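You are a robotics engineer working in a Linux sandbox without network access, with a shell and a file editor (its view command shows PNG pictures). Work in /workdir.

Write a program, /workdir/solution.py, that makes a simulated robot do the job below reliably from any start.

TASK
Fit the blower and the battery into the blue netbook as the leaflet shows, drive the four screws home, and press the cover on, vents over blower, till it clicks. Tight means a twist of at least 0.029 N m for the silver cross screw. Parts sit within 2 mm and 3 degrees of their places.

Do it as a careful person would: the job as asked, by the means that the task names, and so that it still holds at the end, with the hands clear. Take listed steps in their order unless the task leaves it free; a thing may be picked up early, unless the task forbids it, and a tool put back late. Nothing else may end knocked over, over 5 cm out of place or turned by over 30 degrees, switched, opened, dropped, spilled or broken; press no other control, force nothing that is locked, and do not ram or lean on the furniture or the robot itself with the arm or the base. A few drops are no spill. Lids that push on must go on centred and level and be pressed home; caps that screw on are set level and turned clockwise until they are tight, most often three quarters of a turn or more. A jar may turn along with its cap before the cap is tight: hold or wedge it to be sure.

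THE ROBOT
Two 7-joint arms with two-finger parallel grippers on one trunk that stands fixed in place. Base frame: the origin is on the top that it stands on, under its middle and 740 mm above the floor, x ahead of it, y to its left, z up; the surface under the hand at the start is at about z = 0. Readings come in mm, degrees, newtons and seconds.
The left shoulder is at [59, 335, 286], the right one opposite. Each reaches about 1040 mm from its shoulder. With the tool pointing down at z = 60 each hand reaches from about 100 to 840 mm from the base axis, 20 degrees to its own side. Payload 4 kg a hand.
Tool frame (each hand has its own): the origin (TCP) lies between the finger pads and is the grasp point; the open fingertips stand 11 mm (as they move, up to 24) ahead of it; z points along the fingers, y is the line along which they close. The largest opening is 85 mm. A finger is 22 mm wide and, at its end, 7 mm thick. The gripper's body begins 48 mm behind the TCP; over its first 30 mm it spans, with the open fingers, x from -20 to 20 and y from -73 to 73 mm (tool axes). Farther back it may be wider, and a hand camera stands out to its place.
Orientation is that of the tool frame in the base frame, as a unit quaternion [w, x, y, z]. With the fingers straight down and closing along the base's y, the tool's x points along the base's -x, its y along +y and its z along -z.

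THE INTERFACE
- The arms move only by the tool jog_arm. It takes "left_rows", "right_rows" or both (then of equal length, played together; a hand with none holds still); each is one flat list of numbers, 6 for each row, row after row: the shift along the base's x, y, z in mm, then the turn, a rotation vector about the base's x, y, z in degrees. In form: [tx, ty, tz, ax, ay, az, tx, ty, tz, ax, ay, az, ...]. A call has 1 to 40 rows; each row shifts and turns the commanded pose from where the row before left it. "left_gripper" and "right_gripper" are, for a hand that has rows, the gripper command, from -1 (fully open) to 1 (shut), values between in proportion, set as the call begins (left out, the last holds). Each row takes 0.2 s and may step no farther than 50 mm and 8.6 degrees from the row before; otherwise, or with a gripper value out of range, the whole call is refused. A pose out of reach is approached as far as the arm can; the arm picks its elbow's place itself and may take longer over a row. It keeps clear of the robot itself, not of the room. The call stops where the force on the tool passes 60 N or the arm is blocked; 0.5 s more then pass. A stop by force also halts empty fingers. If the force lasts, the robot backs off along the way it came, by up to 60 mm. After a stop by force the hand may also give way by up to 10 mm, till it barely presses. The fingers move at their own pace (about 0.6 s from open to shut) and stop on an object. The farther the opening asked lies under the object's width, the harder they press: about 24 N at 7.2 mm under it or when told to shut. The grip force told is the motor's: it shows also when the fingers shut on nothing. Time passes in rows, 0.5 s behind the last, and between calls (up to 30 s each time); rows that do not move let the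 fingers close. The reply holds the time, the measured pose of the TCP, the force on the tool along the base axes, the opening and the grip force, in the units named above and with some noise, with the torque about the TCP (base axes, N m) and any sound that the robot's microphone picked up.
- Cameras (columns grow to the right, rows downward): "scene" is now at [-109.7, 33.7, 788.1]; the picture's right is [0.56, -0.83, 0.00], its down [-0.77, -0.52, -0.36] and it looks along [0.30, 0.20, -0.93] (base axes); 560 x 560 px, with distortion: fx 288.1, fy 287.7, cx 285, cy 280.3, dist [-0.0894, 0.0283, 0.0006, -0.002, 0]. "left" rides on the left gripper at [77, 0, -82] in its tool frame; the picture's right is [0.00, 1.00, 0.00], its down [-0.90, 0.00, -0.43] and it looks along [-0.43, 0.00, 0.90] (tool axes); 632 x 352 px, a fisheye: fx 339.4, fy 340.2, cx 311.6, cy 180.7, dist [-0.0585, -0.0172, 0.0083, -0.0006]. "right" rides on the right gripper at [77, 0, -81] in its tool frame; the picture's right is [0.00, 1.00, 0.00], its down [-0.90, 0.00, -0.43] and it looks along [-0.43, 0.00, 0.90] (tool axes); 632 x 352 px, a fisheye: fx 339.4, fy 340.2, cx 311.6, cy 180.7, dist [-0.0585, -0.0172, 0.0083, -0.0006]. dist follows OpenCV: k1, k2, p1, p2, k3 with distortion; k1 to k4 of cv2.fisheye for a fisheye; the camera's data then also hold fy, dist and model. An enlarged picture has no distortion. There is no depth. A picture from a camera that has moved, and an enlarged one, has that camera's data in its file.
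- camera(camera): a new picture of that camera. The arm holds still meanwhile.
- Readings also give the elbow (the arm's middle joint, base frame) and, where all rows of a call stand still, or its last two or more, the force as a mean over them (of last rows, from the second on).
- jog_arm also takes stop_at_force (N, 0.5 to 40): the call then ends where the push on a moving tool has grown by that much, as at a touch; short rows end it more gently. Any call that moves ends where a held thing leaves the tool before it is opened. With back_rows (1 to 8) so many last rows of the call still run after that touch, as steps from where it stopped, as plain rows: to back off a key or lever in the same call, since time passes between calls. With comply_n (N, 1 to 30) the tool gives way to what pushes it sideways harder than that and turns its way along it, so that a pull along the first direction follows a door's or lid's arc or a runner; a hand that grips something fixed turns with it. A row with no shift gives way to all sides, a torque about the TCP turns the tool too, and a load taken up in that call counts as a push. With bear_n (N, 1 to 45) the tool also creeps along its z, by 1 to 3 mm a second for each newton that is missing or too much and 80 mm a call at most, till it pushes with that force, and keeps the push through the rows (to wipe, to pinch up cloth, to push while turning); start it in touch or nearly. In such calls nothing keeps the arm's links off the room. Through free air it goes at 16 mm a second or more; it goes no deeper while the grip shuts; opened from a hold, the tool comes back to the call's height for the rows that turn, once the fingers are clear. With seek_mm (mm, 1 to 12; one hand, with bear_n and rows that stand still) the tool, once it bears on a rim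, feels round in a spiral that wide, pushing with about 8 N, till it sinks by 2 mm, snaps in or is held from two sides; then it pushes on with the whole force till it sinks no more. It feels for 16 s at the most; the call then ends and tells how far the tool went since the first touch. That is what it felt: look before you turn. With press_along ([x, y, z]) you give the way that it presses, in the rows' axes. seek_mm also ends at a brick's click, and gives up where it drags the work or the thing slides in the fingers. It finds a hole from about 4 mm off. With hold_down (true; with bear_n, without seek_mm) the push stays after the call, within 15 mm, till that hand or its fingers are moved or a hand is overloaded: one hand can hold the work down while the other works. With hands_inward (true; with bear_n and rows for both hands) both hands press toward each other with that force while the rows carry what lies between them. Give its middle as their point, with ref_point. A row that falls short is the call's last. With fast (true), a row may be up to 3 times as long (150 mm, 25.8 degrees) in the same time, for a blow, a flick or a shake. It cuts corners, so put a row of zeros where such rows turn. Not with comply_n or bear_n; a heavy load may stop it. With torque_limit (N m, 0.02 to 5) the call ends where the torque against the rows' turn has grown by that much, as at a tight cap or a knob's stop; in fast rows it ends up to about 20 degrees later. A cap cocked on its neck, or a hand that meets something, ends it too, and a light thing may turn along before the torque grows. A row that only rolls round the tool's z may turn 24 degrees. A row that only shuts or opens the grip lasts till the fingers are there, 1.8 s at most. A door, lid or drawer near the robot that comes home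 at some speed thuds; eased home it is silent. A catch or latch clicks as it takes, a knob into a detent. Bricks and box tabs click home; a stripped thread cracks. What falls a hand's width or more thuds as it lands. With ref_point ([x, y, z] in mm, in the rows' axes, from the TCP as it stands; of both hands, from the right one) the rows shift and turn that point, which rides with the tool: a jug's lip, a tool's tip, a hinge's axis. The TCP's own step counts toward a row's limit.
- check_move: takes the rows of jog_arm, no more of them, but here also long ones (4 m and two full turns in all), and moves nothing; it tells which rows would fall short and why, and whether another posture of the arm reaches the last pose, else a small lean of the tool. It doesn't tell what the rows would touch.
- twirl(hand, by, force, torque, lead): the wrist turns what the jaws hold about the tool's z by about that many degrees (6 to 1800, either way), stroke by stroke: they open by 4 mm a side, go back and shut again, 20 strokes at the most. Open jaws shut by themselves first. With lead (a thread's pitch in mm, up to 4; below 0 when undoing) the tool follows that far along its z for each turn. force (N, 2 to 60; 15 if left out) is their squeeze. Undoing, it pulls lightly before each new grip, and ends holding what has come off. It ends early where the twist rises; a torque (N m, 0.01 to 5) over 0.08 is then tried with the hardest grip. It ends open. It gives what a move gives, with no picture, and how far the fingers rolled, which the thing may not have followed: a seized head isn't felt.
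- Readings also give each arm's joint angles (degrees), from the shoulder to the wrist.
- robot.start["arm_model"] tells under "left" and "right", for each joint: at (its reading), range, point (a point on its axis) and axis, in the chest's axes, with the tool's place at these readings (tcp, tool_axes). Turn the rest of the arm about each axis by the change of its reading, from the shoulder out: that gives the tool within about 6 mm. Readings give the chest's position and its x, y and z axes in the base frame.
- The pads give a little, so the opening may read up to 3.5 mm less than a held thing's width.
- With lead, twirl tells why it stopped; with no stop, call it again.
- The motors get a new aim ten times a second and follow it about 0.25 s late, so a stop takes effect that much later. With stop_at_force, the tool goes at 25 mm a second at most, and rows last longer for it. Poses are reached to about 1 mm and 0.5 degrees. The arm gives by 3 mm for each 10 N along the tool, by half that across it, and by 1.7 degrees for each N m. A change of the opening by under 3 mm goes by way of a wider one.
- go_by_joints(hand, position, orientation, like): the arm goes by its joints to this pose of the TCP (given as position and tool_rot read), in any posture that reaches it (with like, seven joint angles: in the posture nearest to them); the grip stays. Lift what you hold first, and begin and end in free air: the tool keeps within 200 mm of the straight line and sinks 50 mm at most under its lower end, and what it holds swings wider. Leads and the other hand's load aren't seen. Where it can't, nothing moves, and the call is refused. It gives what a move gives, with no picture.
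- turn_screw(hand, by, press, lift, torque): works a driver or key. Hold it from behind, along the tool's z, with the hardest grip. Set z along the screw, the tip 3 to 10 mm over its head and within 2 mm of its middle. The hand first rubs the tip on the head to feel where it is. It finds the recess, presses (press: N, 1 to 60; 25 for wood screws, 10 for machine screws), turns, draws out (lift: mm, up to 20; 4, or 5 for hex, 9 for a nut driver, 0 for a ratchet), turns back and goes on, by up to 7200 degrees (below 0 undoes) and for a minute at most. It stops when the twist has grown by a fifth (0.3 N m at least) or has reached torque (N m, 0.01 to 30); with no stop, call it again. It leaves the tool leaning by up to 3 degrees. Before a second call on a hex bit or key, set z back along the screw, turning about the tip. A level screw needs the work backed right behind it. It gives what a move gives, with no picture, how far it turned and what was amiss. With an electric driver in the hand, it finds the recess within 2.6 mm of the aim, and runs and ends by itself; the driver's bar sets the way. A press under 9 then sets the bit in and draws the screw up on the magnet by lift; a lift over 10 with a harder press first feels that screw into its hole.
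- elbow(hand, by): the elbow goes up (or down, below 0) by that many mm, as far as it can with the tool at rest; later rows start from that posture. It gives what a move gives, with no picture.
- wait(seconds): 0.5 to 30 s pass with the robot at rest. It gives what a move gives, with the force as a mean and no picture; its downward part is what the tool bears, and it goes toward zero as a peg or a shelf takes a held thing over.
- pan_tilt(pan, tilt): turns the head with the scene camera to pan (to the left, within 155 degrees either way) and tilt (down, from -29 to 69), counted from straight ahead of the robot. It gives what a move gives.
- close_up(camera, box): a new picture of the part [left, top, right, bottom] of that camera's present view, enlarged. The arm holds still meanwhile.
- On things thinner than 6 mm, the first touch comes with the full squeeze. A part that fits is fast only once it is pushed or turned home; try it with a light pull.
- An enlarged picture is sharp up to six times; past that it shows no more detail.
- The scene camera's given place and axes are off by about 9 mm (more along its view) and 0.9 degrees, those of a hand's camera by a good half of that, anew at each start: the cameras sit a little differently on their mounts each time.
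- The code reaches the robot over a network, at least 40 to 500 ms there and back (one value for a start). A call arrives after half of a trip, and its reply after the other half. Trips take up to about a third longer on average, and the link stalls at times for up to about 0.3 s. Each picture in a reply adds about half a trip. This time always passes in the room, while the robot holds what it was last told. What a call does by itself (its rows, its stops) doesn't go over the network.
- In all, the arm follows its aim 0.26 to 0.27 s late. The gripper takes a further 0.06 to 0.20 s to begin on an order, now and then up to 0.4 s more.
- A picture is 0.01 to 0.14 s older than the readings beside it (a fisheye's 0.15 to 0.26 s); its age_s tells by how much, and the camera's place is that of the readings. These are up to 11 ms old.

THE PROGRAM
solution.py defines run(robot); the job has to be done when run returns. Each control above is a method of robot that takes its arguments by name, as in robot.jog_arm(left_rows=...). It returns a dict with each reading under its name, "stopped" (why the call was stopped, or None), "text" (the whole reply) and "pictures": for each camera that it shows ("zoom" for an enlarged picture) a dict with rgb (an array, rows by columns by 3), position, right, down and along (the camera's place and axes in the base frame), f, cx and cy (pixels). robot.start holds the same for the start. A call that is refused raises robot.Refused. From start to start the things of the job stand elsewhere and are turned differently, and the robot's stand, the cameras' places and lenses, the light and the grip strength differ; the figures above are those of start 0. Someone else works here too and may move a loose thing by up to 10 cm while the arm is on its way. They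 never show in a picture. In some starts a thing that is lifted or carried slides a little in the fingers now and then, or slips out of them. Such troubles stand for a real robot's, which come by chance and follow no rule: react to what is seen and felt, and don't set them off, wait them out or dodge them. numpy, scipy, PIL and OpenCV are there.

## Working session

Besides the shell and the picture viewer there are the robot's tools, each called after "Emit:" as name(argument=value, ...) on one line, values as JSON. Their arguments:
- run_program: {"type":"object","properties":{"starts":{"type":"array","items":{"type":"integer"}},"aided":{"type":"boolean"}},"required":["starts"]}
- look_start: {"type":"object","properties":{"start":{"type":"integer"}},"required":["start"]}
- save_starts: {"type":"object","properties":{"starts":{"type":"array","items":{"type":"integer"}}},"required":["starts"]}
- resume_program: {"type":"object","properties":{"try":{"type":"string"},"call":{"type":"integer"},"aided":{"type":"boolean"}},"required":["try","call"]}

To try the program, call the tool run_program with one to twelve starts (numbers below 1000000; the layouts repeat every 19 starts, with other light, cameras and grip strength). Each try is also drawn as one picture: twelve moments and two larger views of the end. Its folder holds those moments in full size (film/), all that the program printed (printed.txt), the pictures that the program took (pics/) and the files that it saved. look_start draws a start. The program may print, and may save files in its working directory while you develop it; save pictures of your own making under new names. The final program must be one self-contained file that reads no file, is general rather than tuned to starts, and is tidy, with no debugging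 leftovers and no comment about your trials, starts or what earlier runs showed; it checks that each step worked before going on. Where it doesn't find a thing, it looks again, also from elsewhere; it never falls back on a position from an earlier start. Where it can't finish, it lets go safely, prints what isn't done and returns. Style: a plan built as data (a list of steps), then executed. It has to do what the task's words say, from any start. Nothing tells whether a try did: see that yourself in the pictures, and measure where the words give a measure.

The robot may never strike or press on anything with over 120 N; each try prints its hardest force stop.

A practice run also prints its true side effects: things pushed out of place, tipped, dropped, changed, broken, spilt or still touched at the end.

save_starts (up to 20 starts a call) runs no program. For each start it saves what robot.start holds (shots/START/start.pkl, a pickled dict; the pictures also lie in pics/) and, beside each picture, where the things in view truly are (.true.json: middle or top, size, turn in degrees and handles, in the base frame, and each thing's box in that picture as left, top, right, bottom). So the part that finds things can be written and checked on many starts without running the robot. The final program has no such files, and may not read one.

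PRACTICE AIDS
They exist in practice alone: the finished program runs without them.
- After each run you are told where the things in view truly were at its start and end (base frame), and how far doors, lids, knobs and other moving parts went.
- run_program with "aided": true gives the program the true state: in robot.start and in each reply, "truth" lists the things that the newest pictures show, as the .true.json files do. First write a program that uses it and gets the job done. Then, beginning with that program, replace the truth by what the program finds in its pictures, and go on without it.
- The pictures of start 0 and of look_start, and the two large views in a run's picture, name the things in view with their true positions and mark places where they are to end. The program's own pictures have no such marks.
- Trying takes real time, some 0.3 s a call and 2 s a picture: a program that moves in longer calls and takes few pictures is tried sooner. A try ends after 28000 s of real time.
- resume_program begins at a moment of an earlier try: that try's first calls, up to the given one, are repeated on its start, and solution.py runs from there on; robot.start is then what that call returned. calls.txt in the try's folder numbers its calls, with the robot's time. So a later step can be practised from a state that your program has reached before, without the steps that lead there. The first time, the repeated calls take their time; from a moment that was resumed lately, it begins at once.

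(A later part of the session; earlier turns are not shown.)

```bash
cd /workdir && cat src/g_bench.py 
```

```text
# ---------------------------------------------------------------- the things of the job

def hold(point, yaw, lean, width, by_corner=False):
    """The tool's pose in a thing's axes: fingertips no lower than `point`, leaning about the closing line."""
    along = np.clip(lean, -9.5, 9.5) * by_corner
    lift = (11 - abs(along)) * np.sin(np.radians(abs(lean)))
    return flat(*point, yaw) @ DOWN @ frame((0, 0, -lift), (0, lean, 0)) @ frame((along, 0, -fingertips(width)))


def leans(step, most):
    return sorted(range(-most, most + 1, step), key=abs)


# Tool poses that grip a thing across the same width and come to the same. `spare` ones only serve to shift it.
Holds = namedtuple("Holds", "cost width poses spare", defaults=(False,))


def level_holds(point, yaw, width, step, most, spare_most=40):
    """Holds from above, from both sides and at several leans. Those that lean more than `most` are spare."""
    return [Holds(0.4 * abs(lean), width, [hold(point, yaw + way, lean, width)], abs(lean) > most)
            for lean in leans(step, spare_most) for way in (0, 180)]


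class Thing:
    """A thing on the table. `bodies` are the spans of boxes that fill it, `base` is its usual height."""

    def __init__(self, name, model, bodies, base=0.0, holds=(), rise=30.0):
        self.name, self.model, self.bodies, self.base = name, model, bodies, base
        self.holds, self.rise = sorted(holds, key=lambda holds: holds.cost), rise
        self.pose, self.seat = None, None

    @property
    def middle(self):
        return apply(self.pose, (0, 0, self.model.level))

    def blocks(self, pose):
        return [box(pose, *spans) for spans in self.bodies]

    def balls(self, pose):
        """Balls that fill the thing at this pose."""
        balls = []
        for block in self.blocks(pose):
            radius = block.half.min()
            stations = [np.linspace(radius - half, half - radius, int((half - radius) / 11) + 2 - (half == radius))
                        for half in block.half]
            balls += [(*centre, radius) for centre in apply(block.pose, corners(*stations))]
        return np.array(balls)


def things_of_the_job():
    return [
        Thing("netbook", NETBOOK, [((-141, 141), (-96, 96), (0, 27))]),
        Thing("blower", BLOWER, [((-36, 36), (-28, 28), (0, 9))], 0,
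              level_holds((0, 19, 2.5), 90, 49, 8, 16) + level_holds((0, 0.2, 2.5), 0, 55.5, 8, -1, 16)),
        Thing("battery", BATTERY, [((-114, 114), (-26, 40), (0, 10))], 12, level_holds((0, 0, 1), 0, 52, 10, 20)),
        Thing("cover", COVER, [((-140, 140), (-95, 95), (0, 14))], 16,
              [holds for v in STRIPS for holds in level_holds((0, v, 6.8), 0, 10, 10, 20)]),
        Thing("foot", FOOT, [((-30, 30), (-30, 30), (0, 6)), ((-11, 11), (-11, 11), (0, 39))]),
        Thing("screwdriver", DRIVER, [((-8, 8), (-8, 8), (34, 128)), ((-3, 3), (-3, 3), (0, 34))], 6,
              [Holds(0, FLATS, [hold((0, 0, 81.6), yaw, 0, 21) for yaw in range(0, 360, 15)])], rise=58)]


def new_screw(number):
    return Thing(f"screw {number}", SCREW, [((-3.5, 3.5), (-3.5, 3.5), (0, 12))], 0,
                 [Holds(0.4 * abs(lean), 7, [hold((0, 0, 6), yaw, lean, 7, True) for yaw in range(0, 360, 15)])
                  for lean in leans(10, 30)], rise=25)


FLATS, EDGES = 21.2, 22.85
WORK_LOW, WORK_HIGH = (-60, -620), (540, 950)


class Bench:
    """The robot at its table, and what it knows of the things there."""

    def __init__(self, robot):
        self.link, self.hands = Link(robot), {}
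        self.room = {"table": [box(flat(), (-2000, 2000), (-2000, 2000), (-100, 0))], "trunk": TRUNK}
        for side in ("right", "left"):
            self.hands[side] = Hand(self.link, side, self.hands, self.room)
        self.head = Head(self.link, "scene", self.hands)
        self.things = {thing.name: thing for thing in things_of_the_job()}
        self.netbook, self.blower, self.battery, self.cover, self.foot, self.driver = self.things.values()
        self.screws, self.no_screws, self.unscanned, self.numbers = [], [], [], itertools.count(1)
        self.overview, self.hand = [], None
        self.driver_stowed, self.driver_yaw = True, 0.0

    def note(self, thing, pose, seat=None):
        """Remember where a thing is. `seat` is its pose in the netbook, once it is fitted there."""
        if thing is self.netbook:
            pose = flat(*pose[:2, 3], 0, yaw_of(pose))
        if thing.name in self.room and thing.pose is not None and apart(thing.pose, pose) > 20:
            self.vacate(thing)
        thing.pose, thing.seat = pose, seat
        self.room[thing.name] = thing.blocks(pose)
        if thing is self.foot and self.driver_stowed:
            self.note(self.driver, flat(*pose[:2, 3], self.driver.base, self.driver_yaw))
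        if thing is self.netbook:
            for part in self.things.values():
                if part.seat is not None:
                    self.note(part, pose @ part.seat, part.seat)

    def vacate(self, thing):
        """The thing has left its place. What it lay on is still there."""
        if thing in (self.battery, self.cover) and thing.seat is None:
            self.terrain.add(thing.blocks(thing.pose)[0].corners())
        del self.room[thing.name]

    @property
    def terrain(self):
        return self.room["clutter"][0]

    def known_boxes(self):
        """Boxes round the things that are known, with the netbook's mat."""
        return ([block for name in self.things for block in self.room.get(name, ())]
                + [box(self.netbook.pose, (-165, 165), (-115, 115), (0, 3))])

    def note_specks(self, views, low, high):
        for own in by_camera(views):
            for spot in specks(own, low, high, self.known_boxes()):
                if (all(apart(flat(*spot), screw.pose) > 18 for screw in self.screws)
                        and all(apart(flat(*spot), pose) > 8 for pose in self.no_screws)):
                    self.note_screw(flat(*spot))

    def note_screw(self, pose):
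        """The loose screw at this pose, be it known or new."""
        screw = next((screw for screw in self.screws if apart(screw.pose, pose) < 7), None)
        if screw is None:
            screw = new_screw(next(self.numbers))
            self.screws.append(screw)
        self.note(screw, pose)
        return screw

    def forget(self, screw):
        self.screws.remove(screw)
        self.room.pop(screw.name, None)

    def park(self):
        """Both arms out of the way. One may have to wait for the other."""
        for hand in self.hands.values():
            with contextlib.suppress(Trouble):
                hand.park()
        for hand in self.hands.values():
            hand.park()

    def use(self, hand):
        """Let this hand work, with the other one parked."""
        for other in self.hands.values():
            if other is not hand:
                other.park()
        self.hand = hand
        if not hand.calibrated:
            self.calibrate(hand)
        return hand

    # -- seeing the whole table

    def survey(self):
        """Pictures of the whole table: from the head, and from each hand where its arm hides the table."""
        self.park()
        self.head.face(0, 69)
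        views = [self.head.look((330, y, 0), 400) for y in (0, -620, 620)]
        self.overview = balanced(views + [self.head.look((x, y, 0), 150) for y in range(-560, 841, 280) for x in (85, 365)])
        if "walls" not in self.room:
            self.room.update(surroundings(self.overview, []))
        left_wall = self.room["walls"][1].corners()[:, 1].min()
        for side, y in (("left", np.clip(left_wall - 330, 300, 620)), ("right", -460)):
            hand = self.hands[side]
            hand.face((170, y, 0), 450, yaws=(-15, 0, 15, 165, 180, 195))
            self.overview += balanced(hand.look((130, y + dy, 0), radius) for dy, radius in ((0, 330), (-150, 160), (130, 160)))
            hand.park()

    def find_things(self):
        """Find the loose things and all obstacles in the survey's pictures."""
        for thing in (self.netbook, self.blower, self.battery, self.cover, self.foot):
            if thing.seat is None:
                fit = search(thing.model, self.overview, WORK_LOW, WORK_HIGH, thing.base)
                if fit and (thing is not self.netbook or apart(fit.pose, thing.pose) > 8):
                    self.note(thing, flat(*fit.pose[:2, 3], thing.base, yaw_of(fit.pose)))
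        self.room.update(surroundings(self.overview, self.known_boxes()))
        for view in self.overview:
            if any(hand.calibrated and view.mount is hand.mount for hand in self.hands.values()):
                self.terrain.carve(view)
        self.note_specks(self.overview, WORK_LOW, WORK_HIGH)

    def scan(self, x, y):
        """Look for screws on a stretch of the table, from close by and from a slant, which shows their shanks."""
        self.hand.face(np.array([x, y, 0]), 330, 30)
        views = balanced(self.hand.look((x + dx, y + dy, 0), 85) for dx, dy in corners((-65, 65), (-65, 65)))
        self.note_specks(views, (x - 150, y - 150), (x + 150, y + 150))

    def hunt_screws(self):
        """Scan on from where the last hunt ended, the parts' side of the netbook first, till a screw shows."""
        if not self.unscanned:
            self.no_screws = []
            self.unscanned = sorted(corners((90, 330), self.netbook.middle[1] + np.arange(-700, 300, 240)),
                                    key=lambda spot: length(spot - (100, self.netbook.middle[1] - 280)))
        while self.unscanned and not self.screws:
            x, y = self.unscanned.pop(0)
            with contextlib.suppress(Trouble):
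                self.use(self.hands["left" if y > 350 else "right"])
                self.scan(x, y)

    def calibrate(self, hand):
        """Learn how the hand's camera sits on its mount, from views of the netbook with the wrist rolled."""
        for _ in range(3):
            views, way = [], -1 if hand.posture[6] < 0 else 1
            for distance, slant, roll in ((200, 20, 120), (290, 0, 40), (190, 25, -40), (230, -15, -120)):
                hand.face(self.netbook.middle, distance, slant, roll=way * roll)
                if not views:
                    self.spot(self.netbook, [hand.look(self.netbook.middle, 290)], 130)
                views.append(hand.look(self.netbook.middle, 190))
            middle = self.netbook.middle[:2]
            fits = [search(NETBOOK, [view], middle - 30, middle + 30, 0) for view in views]
            seen = [fit.pose if fit else self.netbook.pose for fit in fits]
            fit = measure(NETBOOK, views, self.netbook.pose, 6, (10, 10, 1, 0, 0, 5), mount=hand.mount, seen=seen)
            if fit.score > 0.7:
                hand.calibrated = True
                return self.note(self.netbook, fit.pose)
            hand.mount[:] = 0
        raise Trouble(f"the {hand.side} camera's pictures of the netbook don't agree")

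    def calibrate_head(self):
        """Correct the head camera so that it sees the netbook where a hand has measured it."""
        views = [view for view in self.overview if view.mount is self.head.mount]
        seen = search(NETBOOK, views, self.netbook.middle[:2] - 40, self.netbook.middle[:2] + 40, 0)
        if seen:
            self.head.mount[:3] += (self.netbook.pose - seen.pose)[:3, 3] @ self.head.carrier[:3, :3]
            measure(NETBOOK, views, self.netbook.pose, 6, np.zeros(6), mount=self.head.mount)

    def look_round(self):
        for hand in self.hands.values():
            with contextlib.suppress(Trouble):
                hand.lift(70)
        self.survey()
        fit = search(NETBOOK, self.overview, WORK_LOW, WORK_HIGH, 0)
        if fit is None:
            raise Trouble("the netbook is not in sight")
        self.note(self.netbook, fit.pose)
        self.use(self.hands["right"])
        self.calibrate_head()
        self.find_things()

    # -- seeing one thing

    def spot(self, thing, views, margin):
        """Note the thing's pose if the views show it within `margin` of where it was."""
        middle = thing.pose[:2, 3]
        fit = search(thing.model, views, middle - margin, middle + margin, thing.pose[2, 3])
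        if fit:
            self.note(thing, fit.pose, thing.seat)
        return bool(fit)

    def view_of(self, thing, margin):
        """A picture from above of the thing and of `margin` round it."""
        radius = thing.model.radius + margin
        least, slant = (260, 20) if thing is self.foot else (170, 0)
        self.hand.face(thing.middle, np.clip(2 * radius - 50, least, 430), slant)
        view = self.hand.look(thing.middle, radius)
        self.terrain.carve(view)
        return view

    def locate(self, thing):
        """Measure the thing from close by, looking farther afield if need be. Gives the picture."""
        for last_try in (False, False, False, True):
            if thing.pose is not None:
                before, view = thing.pose, self.view_of(thing, 25)
                if self.spot(thing, [view], 25):
                    if apart(before, thing.pose) < 20:
                        return view
                    continue
                if self.spot(thing, [self.view_of(thing, 130)], 130):
                    continue
            if not last_try:
                self.survey()
                self.find_things()
        raise Trouble(f"the {thing.name} is not in sight")

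    def locate_screw(self, screw):
        """Measure a screw that stands where one was noted. If there is none, note others that show nearby."""
        for _ in range(2):
            view = self.view_of(screw, 18)
            seen = [head.pose for head in screw_heads([view], screw.middle, 16, screw.pose[2, 3], 3) if is_screw(head)]
            if seen:
                return self.note(screw, min(seen, key=lambda pose: apart(pose, screw.pose))) or view
        self.forget(screw)
        self.no_screws.append(screw.pose)
        self.scan(*screw.pose[:2, 3])
        return None
```

```bash
cd /workdir && cat src/h_handling.py src/j_plan.py
```

```text
# ---------------------------------------------------------------- picking up and putting down

Grasp = namedtuple("Grasp", "hand hold width posture score")
Held = namedtuple("Held", "thing grip")
FINGER_ROOM = 14
SPIRAL = [(0, 0)] + [(radius * np.cos(angle), radius * np.sin(angle)) for radius, count in ((1, 6), (2, 10))
                     for angle in np.arange(count) * 2 * np.pi / count]


class Handler(Bench):
    """Moves things about. `held` is the thing in the working hand with its pose in the tool's axes."""

    held = None

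    def near(self, pose):
        """What the fingers' ends may come close to when they hold a thing at this pose."""
        return ["table"] + [name for name, blocks in self.room.items()
                            if any(block.distance(pose[:3, 3]) < 4 for block in blocks)]

    def placing(self, hand, thing, hold, width, goal, near=None):
        """The stance in which the hand has the thing at the goal. A round thing may be turned."""
        yaws = np.arange(-180, 180, 15) if thing.model.round else np.zeros(1)
        return hand.stance([goal @ flat(yaw=yaw) @ hold for yaw in yaws], width + 8, 0.03 * np.abs(yaws),
                           touching=self.near(goal) + [thing.name], rise=thing.rise, near=near)

    def best_grasp(self, thing, pose, goal, hands=None, shifting=False):
        """The best way to take the thing at `pose` so that the same hand can put it at `goal`, or None."""
        best = Grasp(None, None, 0, None, UNFIT / 2)
        for hand in sorted(hands or self.hands.values(), key=lambda hand: hand is not self.hand):
            for cost, width, poses, spare in thing.holds:
                cost += 6 * (hand is not self.hand) + 4 * (not hand.calibrated)
                if best.score > 28 - cost or spare and not shifting:
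                    continue
                start = hand.stance(pose @ np.array(poses), width + FINGER_ROOM,
                                    touching=self.near(pose) + [thing.name], rise=thing.rise)
                if start.score - cost > best.score:
                    hold = inverse(pose) @ start.pose
                    score = min(start.score, self.placing(hand, thing, hold, width, goal, start.posture).score) - cost
                    best = max(best, Grasp(hand, hold, width, start.posture, score), key=lambda grasp: grasp.score)
        return best if best.hand else None

    def confirm(self, thing, earlier):
        """With the fingers just over the thing: is it still there? If so, measure it in both pictures."""
        if thing.model is SCREW:
            return screw_shows(self.hand.look(thing.middle, 12), thing.pose)
        target = self.foot if thing is self.driver else thing
        view = self.hand.look(target.middle, target.model.radius + 10)
        fit = fit_lying(target.model, [earlier, view], target.pose, 2)
        if measure(target.model, [view], fit.pose, 1, np.zeros(6)).score < 0.4:
            return False
        self.note(target, fit.pose)
        return True

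    def take(self, thing, grasp, view):
        """Grip the thing and lift it. False if it wasn't where the picture showed it."""
        hand = self.hand
        hand.fingers(grasp.width + FINGER_ROOM)
        hand.approach(Stance(thing.pose @ grasp.hold, grasp.posture, 0), thing.rise)
        if not self.confirm(thing, view):
            return False
        target = thing.pose @ grasp.hold
        hand.settle(flat(z=thing.rise) @ target, 1.2)
        met = hand.touch(thing.rise - 4, 4, step=3)
        short = (hand.pose - target)[2, 3]
        if not met or short < 4:
            hand.settle(flat(z=met * max(short + 0.7, 0)) @ target, 0.8)
            hand.fingers(0)
            if thing is self.driver:
                self.regrip_flats()
            if abs(hand.opening - grasp.width) < 3:
                self.lift_off(thing)
                return True
            hand.fingers(grasp.width + FINGER_ROOM)
        hand.nudge(flat(z=thing.rise) @ target)
        return False

    def regrip_flats(self):
        """While the fingers are on the edges of the driver's eight-sided handle, turn them toward its flats."""
        hand, way = self.hand, -np.sign(self.hand.posture[6]) * self.hand.linkage.signs[6]
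        for _ in range(3):
            before = hand.opening
            if before < FLATS + 0.5:
                return
            hand.fingers(FLATS + FINGER_ROOM)
            hand.settle(hand.pose @ flat(yaw=way * (22.5 - np.degrees(np.arccos(min(before / EDGES, 1))))))
            hand.fingers(0)
            way *= -1 if hand.opening > before + 0.3 else 1

    def lift_off(self, thing):
        grip = inverse(self.hand.pose) @ thing.pose
        grip[1, 3] *= not thing.model.round
        self.vacate(thing)
        self.hold(thing, grip)
        self.hand.lift(thing.rise)

    def hold(self, thing, grip):
        self.held, self.hand.load = Held(thing, grip), thing.balls(grip)

    @property
    def held_pose(self):
        return self.hand.pose @ self.held.grip

    def shift_held(self, shift):
        """The held thing has turned out to be this far from where it was thought to be."""
        self.hold(self.held.thing, inverse(self.hand.pose) @ flat(*shift) @ self.held_pose)

    def carry(self, goal):
        """Bring the held thing over the goal."""
        thing, grip = self.held
        stance = self.placing(self.hand, thing, inverse(grip), self.hand.opening, goal)
        if stance.posture is None:
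            raise Trouble(f"the {thing.name} can't be brought to its place as it is held")
        self.hand.approach(stance, thing.rise)

    def check_grip(self):
        """Measure how a flat thing sits in the fingers. Gives the picture with the thing marked as hidden."""
        hand, (thing, grip) = self.hand, self.held
        view = hand.look(apply(hand.pose, (0, 0, 30)), 150, at_load=True)
        pivot = hand.pose @ flat(z=fingertips(hand.opening) - 4)
        play = (3, 0.3, 1.5, 3 if thing is self.cover else 0.7, 3, 0.7)
        fit = max((measure(thing.model, [view], self.held_pose, reach, play, pivot) for reach in (2.5, 7)),
                  key=lambda fit: fit.score)
        if fit.score > 0.5:
            self.hold(thing, inverse(hand.pose) @ fit.pose)
        for block in thing.blocks(self.held_pose):
            view.hide(block.corners())
        return view

    def hold_at(self, pose, within=0.6):
        """Move the held thing to a pose close by. A round thing stays turned as it is."""
        if self.held.thing.model.round:
            pose = pose @ flat(yaw=yaw_of(inverse(pose) @ self.held_pose))
        self.hand.settle(pose @ inverse(self.held.grip), within)

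    def feel(self, goal, above, force, below=3):
        """Lower the held thing from `above` over the goal till it meets something. Gives the height that is left."""
        self.hold_at(flat(z=above) @ goal)
        self.hand.touch(above + below, force, step=0.6)
        return (self.held_pose - goal)[2, 3]

    def ease_in(self, goal, above, force, slack, step):
        """Lower the held thing into its seat, trying round about if it rides up. True once it is down."""
        for dx, dy in np.multiply(SPIRAL, step):
            left = self.feel(flat(dx, dy) @ goal, above, force)
            if left < slack:
                return True
            self.hand.lift(2)
            above = left + 2
        return False

    def release(self):
        thing, pose = self.held.thing, self.held_pose
        self.hand.fingers(self.hand.opening + 9)
        self.held = None
        self.note(thing, pose)
        self.hand.lift(thing.rise)

    def free_place(self, thing, suits):
        """A bare place on the table, near the thing, that `suits`."""
        spots = corners(range(40, 480, 20), range(-400, 800, 20), (10,))
        gaps = [block.distance(spots) for name, blocks in self.room.items()
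                if name not in ("table", thing.name) for block in blocks]
        gaps += [length(spots[:, :2] - hand.linkage.shoulder[:2]) - 180 for hand in self.hands.values()]
        lack = np.maximum(thing.model.radius + 30 - np.min(gaps, 0), 0)
        places = []
        for spot in spots[np.argsort(20 * lack + length(spots - thing.middle))]:
            if all(length(spot[:2] - place[:2, 3]) > 70 for place in places) and len(places) < 12:
                places.append(flat(*spot[:2], 0, 0 if thing.model.round else yaw_of(thing.pose)))
        for place in filter(suits, places):
            return place
        raise Trouble(f"there is no free place for the {thing.name}")

    def set_down(self, place):
        self.carry(place)
        self.feel(place, 8, 1.5, below=6)
        self.release()

    def move_aside(self, thing, goal):
        """Put the thing on a free place from which it can be brought to `goal`."""
        place = self.free_place(thing, lambda place: apart(place, thing.pose) > 40 and self.best_grasp(thing, place, goal)
                                and self.best_grasp(thing, thing.pose, place, shifting=True))
        if self.pick(thing, place, shifting=True):
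            self.set_down(place)

    def screw_in_the_way(self, thing, view, goal):
        """A screw that stands on the thing, or so near that the thing can't be gripped."""
        if thing not in (self.blower, self.battery):
            return None
        for head in filter(is_screw, screw_heads([view], thing.middle, thing.model.radius + 20, 0, 12)):
            if thing.blocks(thing.pose)[0].distance(apply(head.pose, (0, 0, thing.middle[2]))) > 1:
                self.note_screw(head.pose)
        base = thing.pose[2, 3] + thing.model.level
        for head in filter(is_screw, screw_heads([view], thing.middle, thing.model.radius, base, 6)):
            if min(block.distance(apply(head.pose, (0, 0, -3))) for block in thing.blocks(thing.pose)) < 0:
                return self.note_screw(head.pose)
        if self.screws and not self.best_grasp(thing, thing.pose, goal):
            screw = min(self.screws, key=lambda screw: apart(screw.pose, thing.pose))
            return screw if apart(screw.pose, thing.pose) < 70 else None
        return None

    def pick(self, thing, goal, hands=None, shifting=False):
        """Take the thing with a hand that can bring it to the goal. False if a screw turns out to be none."""
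        if self.held and self.held.thing is thing:
            return True
        for _ in range(6):
            grasp = thing.pose is not None and self.best_grasp(thing, thing.pose, goal, hands, shifting)
            self.use(grasp.hand if grasp else self.hand)
            view = (self.locate_screw(thing) if thing.model is SCREW
                    else self.locate(self.foot if thing is self.driver else thing))
            if view is None:
                return False
            screw = self.screw_in_the_way(thing, view, goal)
            grasp = self.best_grasp(thing, thing.pose, goal, hands, shifting)
            if screw:
                self.move_aside(screw, self.netbook.pose @ flat(*HOLES[2], SCREW_SET))
            elif grasp is None and (shifting or thing is self.driver):
                raise Trouble(f"the {thing.name} is out of reach")
            elif grasp is None:
                self.move_aside(thing, goal)
            elif grasp.hand is self.hand and self.take(thing, grasp, view):
                return True
        raise Trouble(f"the {thing.name} could not be gripped")

# ---------------------------------------------------------------- the plan

Step = namedtuple("Step", "words action arguments")
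ATTEMPTS = 5


def make_plan(fitter):
    return [Step("look at the table", fitter.look_round, ()),
            Step("fit the blower", fitter.fit_part, (fitter.blower,)),
            Step("fit the battery", fitter.fit_part, (fitter.battery,)),
            *[Step(f"stand a screw in hole {index + 1}", fitter.set_screw, (index,)) for index in range(4)],
            *[Step(f"drive the screw in hole {index + 1} home", fitter.drive_screw, (index,)) for index in range(4)],
            Step("put the screwdriver back", fitter.stow_driver, ()),
            Step("press the cover on", fitter.fit_cover, ()),
            Step("take the hands away", fitter.park, ())]


def attempt(fitter, step):
    """Do a step, trying again after trouble. Gives the last trouble, or None if the step is done."""
    last = None
    for _ in range(ATTEMPTS):
        try:
            step.action(*step.arguments)
            return None
        except Trouble as trouble:
            last = trouble
            with contextlib.suppress(Trouble):
                fitter.recover()
    return last


def run(robot):
    fitter = Fitter(robot)
    plan = make_plan(fitter)
    for index, step in enumerate(plan):
        trouble = attempt(fitter, step)
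        if trouble:
            with contextlib.suppress(Trouble):
                fitter.give_up()
            print(f"Stopped because {trouble}. Not done: " + "; ".join(step.words for step in plan[index:]) + ".")
            return
    print("All steps are done.")
```

```bash
cd /workdir && cat src/i_fitting.py dev/hooks.py dev/r.py
```

```text
# ---------------------------------------------------------------- the steps of the job

SEATS = {"blower": flat(-85, 43.7, 10), "battery": flat(0, -50, 10), "cover": flat(0, 0, 19)}
SCREW_SET, SCREW_HOME, TAB_TOP, BATTERY_TOP = 15.0, 10.0, 18.2, 19.0
FLOOR, RECESS = 10.0, 3.0
PRESS, TWIST = 6, 0.07
Driving = namedtuple("Driving", "stance stroke score")


class Fitter(Handler):
    """Does the steps. `heights` are those of the four screws' heads, `clicked` tells of the cover."""

    def __init__(self, robot):
        super().__init__(robot)
        self.heights, self.clicked = [SCREW_SET + SCREW.level] * len(HOLES), False

    def track_netbook(self, view):
        """Refine the netbook's pose from a picture of a part of it. False if it isn't where it was."""
        for part in (self.blower, self.battery):
            if part.seat is not None:
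                view.hide(part.blocks(part.pose)[0].corners())
        fit = measure(NETBOOK, [view], self.netbook.pose, 2, (0.7, 0.7, 0, 0, 0, 0.2))
        if fit.score > 0.6:
            self.note(self.netbook, fit.pose)
        return fit.score > 0.6

    def bring(self, part):
        """Hold the part over its place, with both it and the netbook measured. Gives the place."""
        seat = SEATS[part.name]
        self.pick(part, self.netbook.pose @ seat)
        for _ in range(3):
            self.carry(self.netbook.pose @ seat)
            view = self.check_grip()
            if part is self.cover or self.track_netbook(view):
                return self.netbook.pose @ seat
            self.locate(self.netbook)
        raise Trouble(f"the netbook doesn't show under the {part.name}")

    def press(self, force):
        self.hand.jog([[0] * 6] * 5, bear_n=force)
        self.hand.nudge(self.hand.pose)

    def fit_part(self, part):
        """Put the blower or the battery into its bay."""
        if not self.ease_in(self.bring(part), 10, 3, 1.5, 0.7):
            raise Trouble(f"the {part.name} doesn't go into its bay")
        self.press(8)
        self.release()
        self.check_seated(part)

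    def check_seated(self, part):
        if not self.track_netbook(self.locate(part)) and part is not self.cover:
            self.locate(self.netbook)
        seat = inverse(self.netbook.pose) @ part.pose
        error = inverse(SEATS[part.name]) @ seat
        if length(error[:3, 3]) > 1.5 or length(turn_of(error)) > 2:
            raise Trouble(f"the {part.name} doesn't sit in its place")
        self.note(part, part.pose, seat)

    def hole(self, index, height):
        """Midway between the middle of a standoff and that of the battery's tab over it."""
        middle = (apply(self.netbook.pose, (*HOLES[index], 0)) + apply(self.battery.pose, (*TABS[index], 0))) / 2
        return flat(*middle[:2], height)

    def set_screw(self, index):
        """Stand a screw in its hole."""
        hand = self.pick_screw(self.hole(index, SCREW_SET))
        self.carry(self.hole(index, SCREW_SET))
        if not self.track_netbook(hand.look(apply(hand.pose, (0, 0, 40)), 110)):
            self.locate(self.netbook)
            self.carry(self.hole(index, SCREW_SET))
        head = apply(self.held_pose, (0, 0, SCREW.level))
        view = hand.look(head, 14, at_load=True)
        seen = screw_heads([view], head, 4, self.held_pose[2, 3])
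        if seen and seen[0].ring > 0.6:
            self.shift_held((seen[0].pose - self.held_pose)[:3, 3])
        beside = flat(*3.7 * hand.pose[:2, 1]) @ self.hole(index, TAB_TOP)
        self.shift_held((0, 0, -self.feel(beside, 5, 2, below=5)))
        hand.lift(2)
        if not self.ease_in(self.hole(index, SCREW_SET), 5.2, 2, 1.5, 0.8):
            raise Trouble("the screw doesn't find its hole")
        screw = self.held.thing
        self.release()
        view = self.view_of(screw, 14)
        seen = screw_heads([view], screw.middle, 5, SCREW_SET)
        if not seen or apart(seen[0].pose, self.hole(index, 0)) > 1.5:
            raise Trouble("the screw doesn't stand in its hole")
        self.forget(screw)

    def pick_screw(self, goal):
        for _ in range(10):
            if self.held:
                return self.hand
            if not self.screws:
                self.hunt_screws()
            if not self.screws:
                break
            if self.pick(min(self.screws, key=lambda screw: apart(screw.pose, goal)), goal):
                return self.hand
        raise Trouble("no loose screw is in sight")

    # -- driving

    def driving(self, hand, index, grip):
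        """The stance at the start of each stroke, and its length. The driver leans a little where the arm needs that."""
        tip, best = self.hole(index, SCREW_HOME + SCREW.level), Driving(None, 0, UNFIT / 2)
        for cost, lean, stroke in sorted((4 * lean + 12 * (stroke < 180), lean, stroke)
                                         for lean in range(0, 9, 2) for stroke in (180, 90)):
            if best.score > 28 - cost:
                break
            options = itertools.product(range(0, 360, 30 if lean else 360), range(0, 360, 15))
            stance = hand.stance([tip @ flat(yaw=way) @ frame(turn=(lean, 0, 0)) @ flat(yaw=yaw) @ inverse(grip)
                                  for way, yaw in options], FLATS, cost, rise=20, stroke=stroke, spindle=grip)
            best = max(best, Driving(stance, stroke, stance.score), key=lambda driving: driving.score)
        return best

    def take_driver(self, index):
        """Have the driver in a hand that can drive this screw."""
        grip, home = inverse(self.driver.holds[0].poses[0]), self.driver.pose
        scores = {hand: self.driving(hand, index, grip).score + 12 * (self.held is not None and hand is self.hand)
                  for hand in self.hands.values() if self.best_grasp(self.driver, home, home, [hand])}
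        hand = max(scores, key=scores.get, default=None)
        if hand is None or scores[hand] < UNFIT / 4:
            raise Trouble("no hand can reach both the screwdriver and the screw")
        if self.held and hand is not self.hand:
            self.stow_driver()
        if not self.held:
            self.pick(self.driver, home, [hand])
            self.driver_stowed = False

    def check_driver(self, reach=8):
        """Measure how the driver has swung in the fingers. Gives the picture."""
        hand = self.hand
        view = hand.look(apply(self.held_pose, (0, 0, 12)), 21 + reach, at_load=True)
        fit = measure(DRIVER, [view], self.held_pose, reach, (0, 0.3, 0, 0.3, 4, 0), hand.pose @ flat(z=8))
        if fit.score < 0.5:
            raise Trouble("the screwdriver has slid in the fingers")
        self.hold(self.driver, inverse(hand.pose) @ fit.pose)
        return view

    def gauge_driver(self, index, axis):
        """Find the driver's tip: by a touch on the netbook's floor, and by a picture."""
        hand = self.hand
        floor = flat(*apply(self.netbook.pose, (0.78 * HOLES[index][0], -5, FLOOR))) @ axis
        self.hold_at(flat(z=34) @ floor, 2)
        self.shift_held((0, 0, -self.feel(floor, 10, 2, below=8)))
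        hand.lift(32)
        self.check_driver()

    def aim_at_screw(self, head):
        """From one picture: how the driver sits in the fingers, and where the screw's head is now."""
        before, view = self.held_pose, self.check_driver(3)
        if apart(before, self.held_pose) > 2.5:
            raise Trouble("the screwdriver has slid in the fingers")
        seen = screw_heads([view], head, 4, head[2] - SCREW.level)
        if not seen or seen[0].ring < 0.55:
            raise Trouble("the screw is not under the screwdriver")
        return np.r_[seen[0].pose[:2, 3], head[2]]

    def drive_screw(self, index):
        """Turn the screw in, stroke by stroke, till it is down and has stopped two strokes by its twist."""
        self.take_driver(index)
        hand = self.hand
        for _ in range(2):
            stance, stroke, _ = self.driving(hand, index, self.held.grip)
            if stance is None:
                raise Trouble("the screw can't be reached as the screwdriver is held")
            hand.approach(stance, 22)
            if self.track_netbook(hand.look(apply(hand.pose, (0, 0, 70)), 110)):
                break
            self.locate(self.netbook)
        axis = frame(turn=turn_of(stance.pose @ self.held.grip))
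        self.check_driver()
        self.gauge_driver(index, axis)
        head, stops = self.hole(index, self.heights[index])[:3, 3], 0
        for _ in range(3600 // stroke):
            hover = flat(*head) @ axis @ flat(z=13) @ inverse(self.held.grip)
            if abs(hand.posture[2]) > 30:
                hand.approach(Stance(hover, stance.posture, 0), 15)
            hand.settle(hover, 3)
            head = self.aim_at_screw(head)
            hand.settle(flat(*head) @ axis @ flat(z=2.5) @ inverse(self.held.grip), 1)
            reply = hand.roll(-stroke, self.held_pose, [[0] * 6] * 3, bear_n=PRESS, torque_limit=TWIST)
            top = self.held_pose[2, 3] + RECESS
            if head[2] - 1.5 < top < head[2] + 0.5:
                self.heights[index] = head[2] = max(top, SCREW_HOME + SCREW.level)
            down = top < SCREW_HOME + SCREW.level + 1.2
            stops = stops + 1 if down and "torque" in (reply["stopped"] or "") else 0
            if down or reply["stopped"]:
                self.draw_out()
            hand.nudge(flat(*(head[2] + 13 - self.held_pose[2, 3]) * axis[:3, 2]) @ hand.pose)
            if stops == 2:
                return hand.lift(12)
            hand.roll((yaw_of(inverse(self.held_pose) @ axis) + 90) % 360 - 90, self.held_pose)
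        raise Trouble("the screw doesn't get tight")

    def draw_out(self):
        """Take the twist off the bit and lift it out of the head, so that the netbook doesn't come along."""
        up = [*self.held_pose[:3, 2], 0, 0, 0]
        for back in (2, 2, -2, 4):
            self.hand.roll(back, self.held_pose, [up])
            if not self.hand.jog([up] * 7, stop_at_force=4)["stopped"]:
                return

    def stow_driver(self):
        if not self.held:
            return
        view = self.locate(self.foot)
        goal = flat(*self.foot.pose[:2, 3], self.driver.base)
        self.carry(goal)
        self.check_driver()
        if not self.ease_in(goal, 38, 3, 5, 1.2):
            raise Trouble("the screwdriver doesn't go into its foot")
        self.driver_yaw = yaw_of(self.held_pose)
        self.release()
        self.driver_stowed = True

    def fit_cover(self):
        if not self.clicked:
            if not self.held:
                self.locate(self.netbook)
            place = self.bring(self.cover)
            self.link.heard = ""
            if self.ease_in(place, 12, 3, 3.5, 1):
                for force in (8, 14, 22):
                    if not self.clicked:
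                        self.press(force)
                        self.clicked = "snap" in self.link.heard
            if not self.clicked:
                self.hand.lift(self.cover.rise)
                self.locate(self.netbook)
                raise Trouble("the cover doesn't click")
        if self.held:
            self.release()
        self.check_seated(self.cover)

    # -- when a step has gone wrong

    def recover(self):
        """Take stock of what the hand holds and raise it clear."""
        hand = self.hand
        if self.held and not len(hand.load):
            thing, pose = self.held.thing, self.held_pose
            self.held = None
            self.note(thing, flat(*pose[:2, 3], 0, yaw_of(pose)))
        if hand and hand.pose[2, 3] < 160:
            if not self.held:
                hand.fingers(min(hand.opening + 9, 85))
            hand.lift(35)

    def give_up(self):
        """Put down what is held, and take the hands away."""
        if self.held and self.held.thing is self.driver:
            with contextlib.suppress(Trouble):
                self.stow_driver()
        if self.held and len(self.hand.load):
            thing, grip = self.held
            self.set_down(self.free_place(thing, lambda place: self.placing(self.hand, thing, inverse(grip), 50, place).score > 0))
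        self.park()

# ======== development hooks ========
import pickle as _pk, time as _time, traceback as _tb, os as _os, sys as _sys
LOG=[]; TAG=['']; TRUTH=[None]; CALLS=[]; WALL={}; FIT=[None]
_T0=_time.time()
_look=Camera.look
def _logged(self,point,radius,at_load=False):
    v=_look(self,point,radius,at_load)
    if v is not None:
        d=dict(rgb=cv2.imencode('.png',v.rgb.astype(np.uint8))[1].tobytes(),f=v.f,centre=v.centre,carrier=v.carrier,aim=v.aim,mount=v.mount.copy(),
               clear=cv2.imencode('.png',v.clear)[1].tobytes(),cam=self.name,t=self.link.now['t'],point=np.array(point,float),radius=radius,
               tag=TAG[0]+':'+'<'.join(_sys._getframe(i).f_code.co_name for i in (2,3,4)),truth=TRUTH[0],call=len(CALLS))
        if self.name!='scene':
            d.update(tool=self.pose,opening=self.opening)
            if FIT[0] and FIT[0].held: d['held']=(FIT[0].held.thing.name,FIT[0].held.grip)
        LOG.append(d); v.index=len(LOG)-1
    return v
Camera.look=_logged
_call=Link.call; _SEEN={}
def _called(self,control,**a):
    t=_time.time()
    try: r=_call(self,control,**a)
    except Stuck as e:
        say('   !! REFUSED',control,str(e)[-70:],*([a['hand'],'from',np.round(self.now[a['hand']+'_joint angles']).tolist(),'to',np.round(a['like']).tolist(),np.round(a['position']).tolist()] if control=='go_by_joints' else [])); raise
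    w=WALL.setdefault(control,[0,0]); w[0]+=1; w[1]+=_time.time()-t
    if r.get('truth'):
        TRUTH[0]=r['truth']
        for t in r['truth']:
            seen=_SEEN.setdefault(t['name'],[]); c=np.array(t['centre'])
            if not any(length(c-o)<3 and abs(t.get('tilt',0)-tl)<8 for o,tl in seen):
                if len(CALLS)>45 and not (FIT[0].held and FIT[0].held.thing.name.split()[0] in t['name'] and length(FIT[0].held_pose[:2,3]-c[:2])<25): say('   TRUE',t['name'],t['centre'],t['yaw'],t.get('tilt'),'(first)' if not seen else '')
                seen.append((c,t.get('tilt',0)))
    CALLS.append((control,{k:np.array(v) if isinstance(v,np.ndarray) else v for k,v in a.items()},{k:v for k,v in r.items() if k not in('pictures','truth','arm_model')},TAG[0]))
    for l in r['text'].splitlines():
        if any(k in l for k in('heard','leant','left the tool','blocked')): say('   !!',control,l[:150])
    return r
Link.call=_called
_OUT=open('trace.txt','w',buffering=1)
def say(*a): print(f'[{len(CALLS)} p{len(LOG)} t{CALLS and FIT[0].link.now["t"] or 0:.0f}]',*a,file=_OUT)
def show(T): return np.round(np.r_[T[:3,3],yaw_of(T),tilt_of(T)],1).tolist()
def brief(x):
    if isinstance(x,Fit): return f'Fit({show(x.pose)} {x.score:.2f} {x.shown:.2f})'
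    if isinstance(x,Sighting): return f'Head({show(x.pose)[:3]} {x.ring:.2f} {x.cross:.2f})'
    if isinstance(x,Grasp): return f'Grasp({x.hand.side} {show(x.hold@inverse(DOWN))} {x.posture.round().tolist()} {x.score:.0f})'
    if isinstance(x,Driving): return f'Driving({brief(x.stance)} {x.stroke})'
    if isinstance(x,Stance) and x.posture is None: return 'Stance(None)'
    if isinstance(x,Stance): return f'Stance({show(x.pose@inverse(DOWN))} {None if x.posture is None else x.posture.round().tolist()} {x.score:.0f})'
    if isinstance(x,(Thing,)): return x.name
    if isinstance(x,Hand): return x.side
    if isinstance(x,View): return f'p{x.index}'
    if isinstance(x,Model): return [k for k,v in globals().items() if v is x][0]
    if isinstance(x,np.ndarray): return str(show(x)) if x.shape==(4,4) else str(np.round(x,1).tolist())
    if isinstance(x,(list,tuple)): return '['+' '.join(brief(y) for y in x[:6])+']'
    if isinstance(x,(float,np.floating)): return f'{x:.2f}'
    return str(x)
_depth=[0]
def watch(owner,name,args=9,inner=False):
    f=owner[name] if isinstance(owner,dict) else getattr(owner,name)
    def g(*a,**k):
        quiet=_depth[0]>0; _depth[0]+=not inner
        try: r=f(*a,**k)
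        finally: _depth[0]-=not inner
        b=a if isinstance(owner,dict) else a[1:]
        if not quiet: say(' ',name,*[brief(x) for x in b[:args]],'->',brief(r))
        return r
    if isinstance(owner,dict): owner[name]=g
    else: setattr(owner,name,g)
for _n,_k in (('search',2),('fit_lying',2),('measure',2),('screw_heads',2),('specks',0)): watch(globals(),_n,_k)
for _n,_k in (('best_grasp',1),('driving',2),('free_place',1)): watch(Fitter,_n,_k)
for _n,_k in (('feel',2),('take',1),('hold',2),('use',1)): watch(Fitter,_n,_k,True)
_jog=Hand.jog
def _jogged(self,rows,**o):
    r=_jog(self,rows,**o)
    if 'bear_n' in o or self.side+'_gripper' in o or (o.get('stop_at_force')==4 and r['stopped']):
        h=FIT[0].held
        say('  jog',{k:v for k,v in o.items() if k!='ref_point'},show(FIT[0].held_pose if h else self.pose),'j3,7',self.posture[[2,6]].round().tolist(),'open',self.opening,r[self.side+'_contact_force'],r[self.side+'_torque'],(r['stopped'] or '')[:60])
    return r
Hand.jog=_jogged
_cmd=Hand.command
def _cmded(self,control,**a):
    r=_cmd(self,control,**a)
    if control=='turn_screw':
        h=FIT[0].held; say('  turn',a['by'],'->',r.get('turned'),r['stopped'],show(FIT[0].held_pose),self.posture.round().tolist(),'open',self.opening)
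    return r
Hand.command=_cmded
def snapshot(f):
    return dict(call=len(CALLS),start={k:v for k,v in _START[0].items() if k!='truth'},room={k:[tuple(b) if isinstance(b,Box) else dict(taken=np.packbits(b.taken),tall=np.packbits(b.tall),shape=b.taken.shape) for b in v] for k,v in f.room.items()},
        mounts={k:c.mount.copy() for k,c in {**f.hands,'scene':f.head}.items()},cal={k:h.calibrated for k,h in f.hands.items()},
        things={k:(t.pose,t.seat) for k,t in f.things.items()},screws=[(s.name,s.pose) for s in f.screws],hand=f.hand and f.hand.side,
        held=f.held and (f.held.thing.name,f.held.grip),plain={k:v for k,v in f.__dict__.items() if isinstance(v,(bool,int,float,set))} | dict(heights=list(f.heights)))
_START=[None]
def _unbox(b):
    if not isinstance(b,dict): return Box(*b)
    t=Terrain.__new__(Terrain); un=lambda a:np.unpackbits(a)[:np.prod(b['shape'])].reshape(b['shape'])>0
    t.chart=Chart([],Terrain.LOW,Terrain.HIGH,0,Terrain.SCALE); t.tall=un(b['tall']); t.mark(un(b['taken'])); return t
def restore(robot,S):
    now=robot.start; robot.start=S['start']; f=Fitter(robot); f.link.now=now
    f.room.clear(); f.room.update({k:[_unbox(b) for b in v] for k,v in S['room'].items()})
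    for k,c in {**f.hands,'scene':f.head}.items(): c.mount[:]=S['mounts'][k]
    for k,h in f.hands.items(): h.calibrated=S['cal'][k]
    for k,t in f.things.items(): t.pose,t.seat=S['things'][k]
    for n,p in S['screws']: s=new_screw(0); s.name=n; s.pose=p; f.screws.append(s)
    f.numbers=itertools.count(50); f.hand=f.hands.get(S['hand']); f.__dict__.update(S['plain'])
    if S['held']: f.hold(f.things[S['held'][0]],S['held'][1])
    return f
STATES={}
_make_plan=make_plan; _run=run; _Fitter=Fitter
RESUME=None; ONLY=None
def make_plan(f):
    FIT[0]=f
    def wrap(i,step):
        def action(*a):
            TAG[0]=str(i); STATES.setdefault(i,snapshot(f)); say('STEP',i,step.words)
            try: return step.action(*a)
            except Exception as e:
                say('TROUBLE',repr(e),'at',' < '.join(x.name for x in _tb.extract_tb(e.__traceback__)[::-1] if x.name not in('g','action'))); raise
        return step._replace(action=action)
    return [wrap(i,s) for i,s in enumerate(_make_plan(f)) if ONLY is None or i in ONLY]
def run(robot):
    global Fitter
    TRUTH[0]=robot.start.get('truth'); _START[0]=robot.start
    if RESUME:
        S=_pk.load(open(f'/workdir/runs/{RESUME[0]}/states.pkl','rb'))[RESUME[1]]; _START[0]=S['start']; f=restore(robot,S); Fitter=lambda robot: f
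    try: _run(robot)
    except Exception as e:
        say('CRASH',_tb.format_exc()); print('CRASH',repr(e)[:100])
    finally:
        say('END wall',round(_time.time()-_T0),'cpu',round(_time.process_time()),{k:(n,round(t)) for k,(n,t) in WALL.items()})
        _pk.dump((LOG,CALLS),open('log.pkl','wb')); _pk.dump(STATES,open('states.pkl','wb'))
RESUME=('038_start116',3)
def _run(robot):
    f=Fitter(robot); FIT[0]=f; h=f.hand=f.hands['right']
    def go(q):
        try: h.hop(h.linkage.forward(q)[2][0],q); return 'ok'
        except Trouble as e: return 'NO'
    def gaps(q):
        c,r=h.linkage.balls(q,hand_balls(7)); p,pr=f.hands['left'].body()
        g=length(c[0][:,None]-p)-r[:,None]-pr; i,j=np.unravel_index(g.argmin(),g.shape)
        return round(g.min()),int(i),int(j),c[0][i].round().tolist()
    goal=np.array([72.,57,0,30,-20,89,-102]); q0=h.posture
    for s in np.linspace(0,1,11)[1:]:
        q=q0+(goal-q0)*s; say(s.round(1),gaps(q),go(q))
    base=h.linkage.forward(goal)[2][0]
    for z,y,yaw in ((239,357,0),(239,300,0),(239,335,90),(160,335,0),(300,335,0),(160,335,-90),(239,335,-90)):
        for x in (260,*range(230,120,-12)):
            P=flat(x,y,z,0)@DOWN@flat(yaw=yaw+180); q,sp=h.linkage.solve(P,0); q=q[0]
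            if sp[0]<0: say('out of reach'); break
            r=go(q)
            if r!='ok': say(z,y,yaw,x,gaps(q),r); break
        else: say(z,y,yaw,x,gaps(q),r)
        P=flat(270,y-30,z,0)@DOWN@flat(yaw=yaw+180); go(h.linkage.solve(P,0)[0][0])
```

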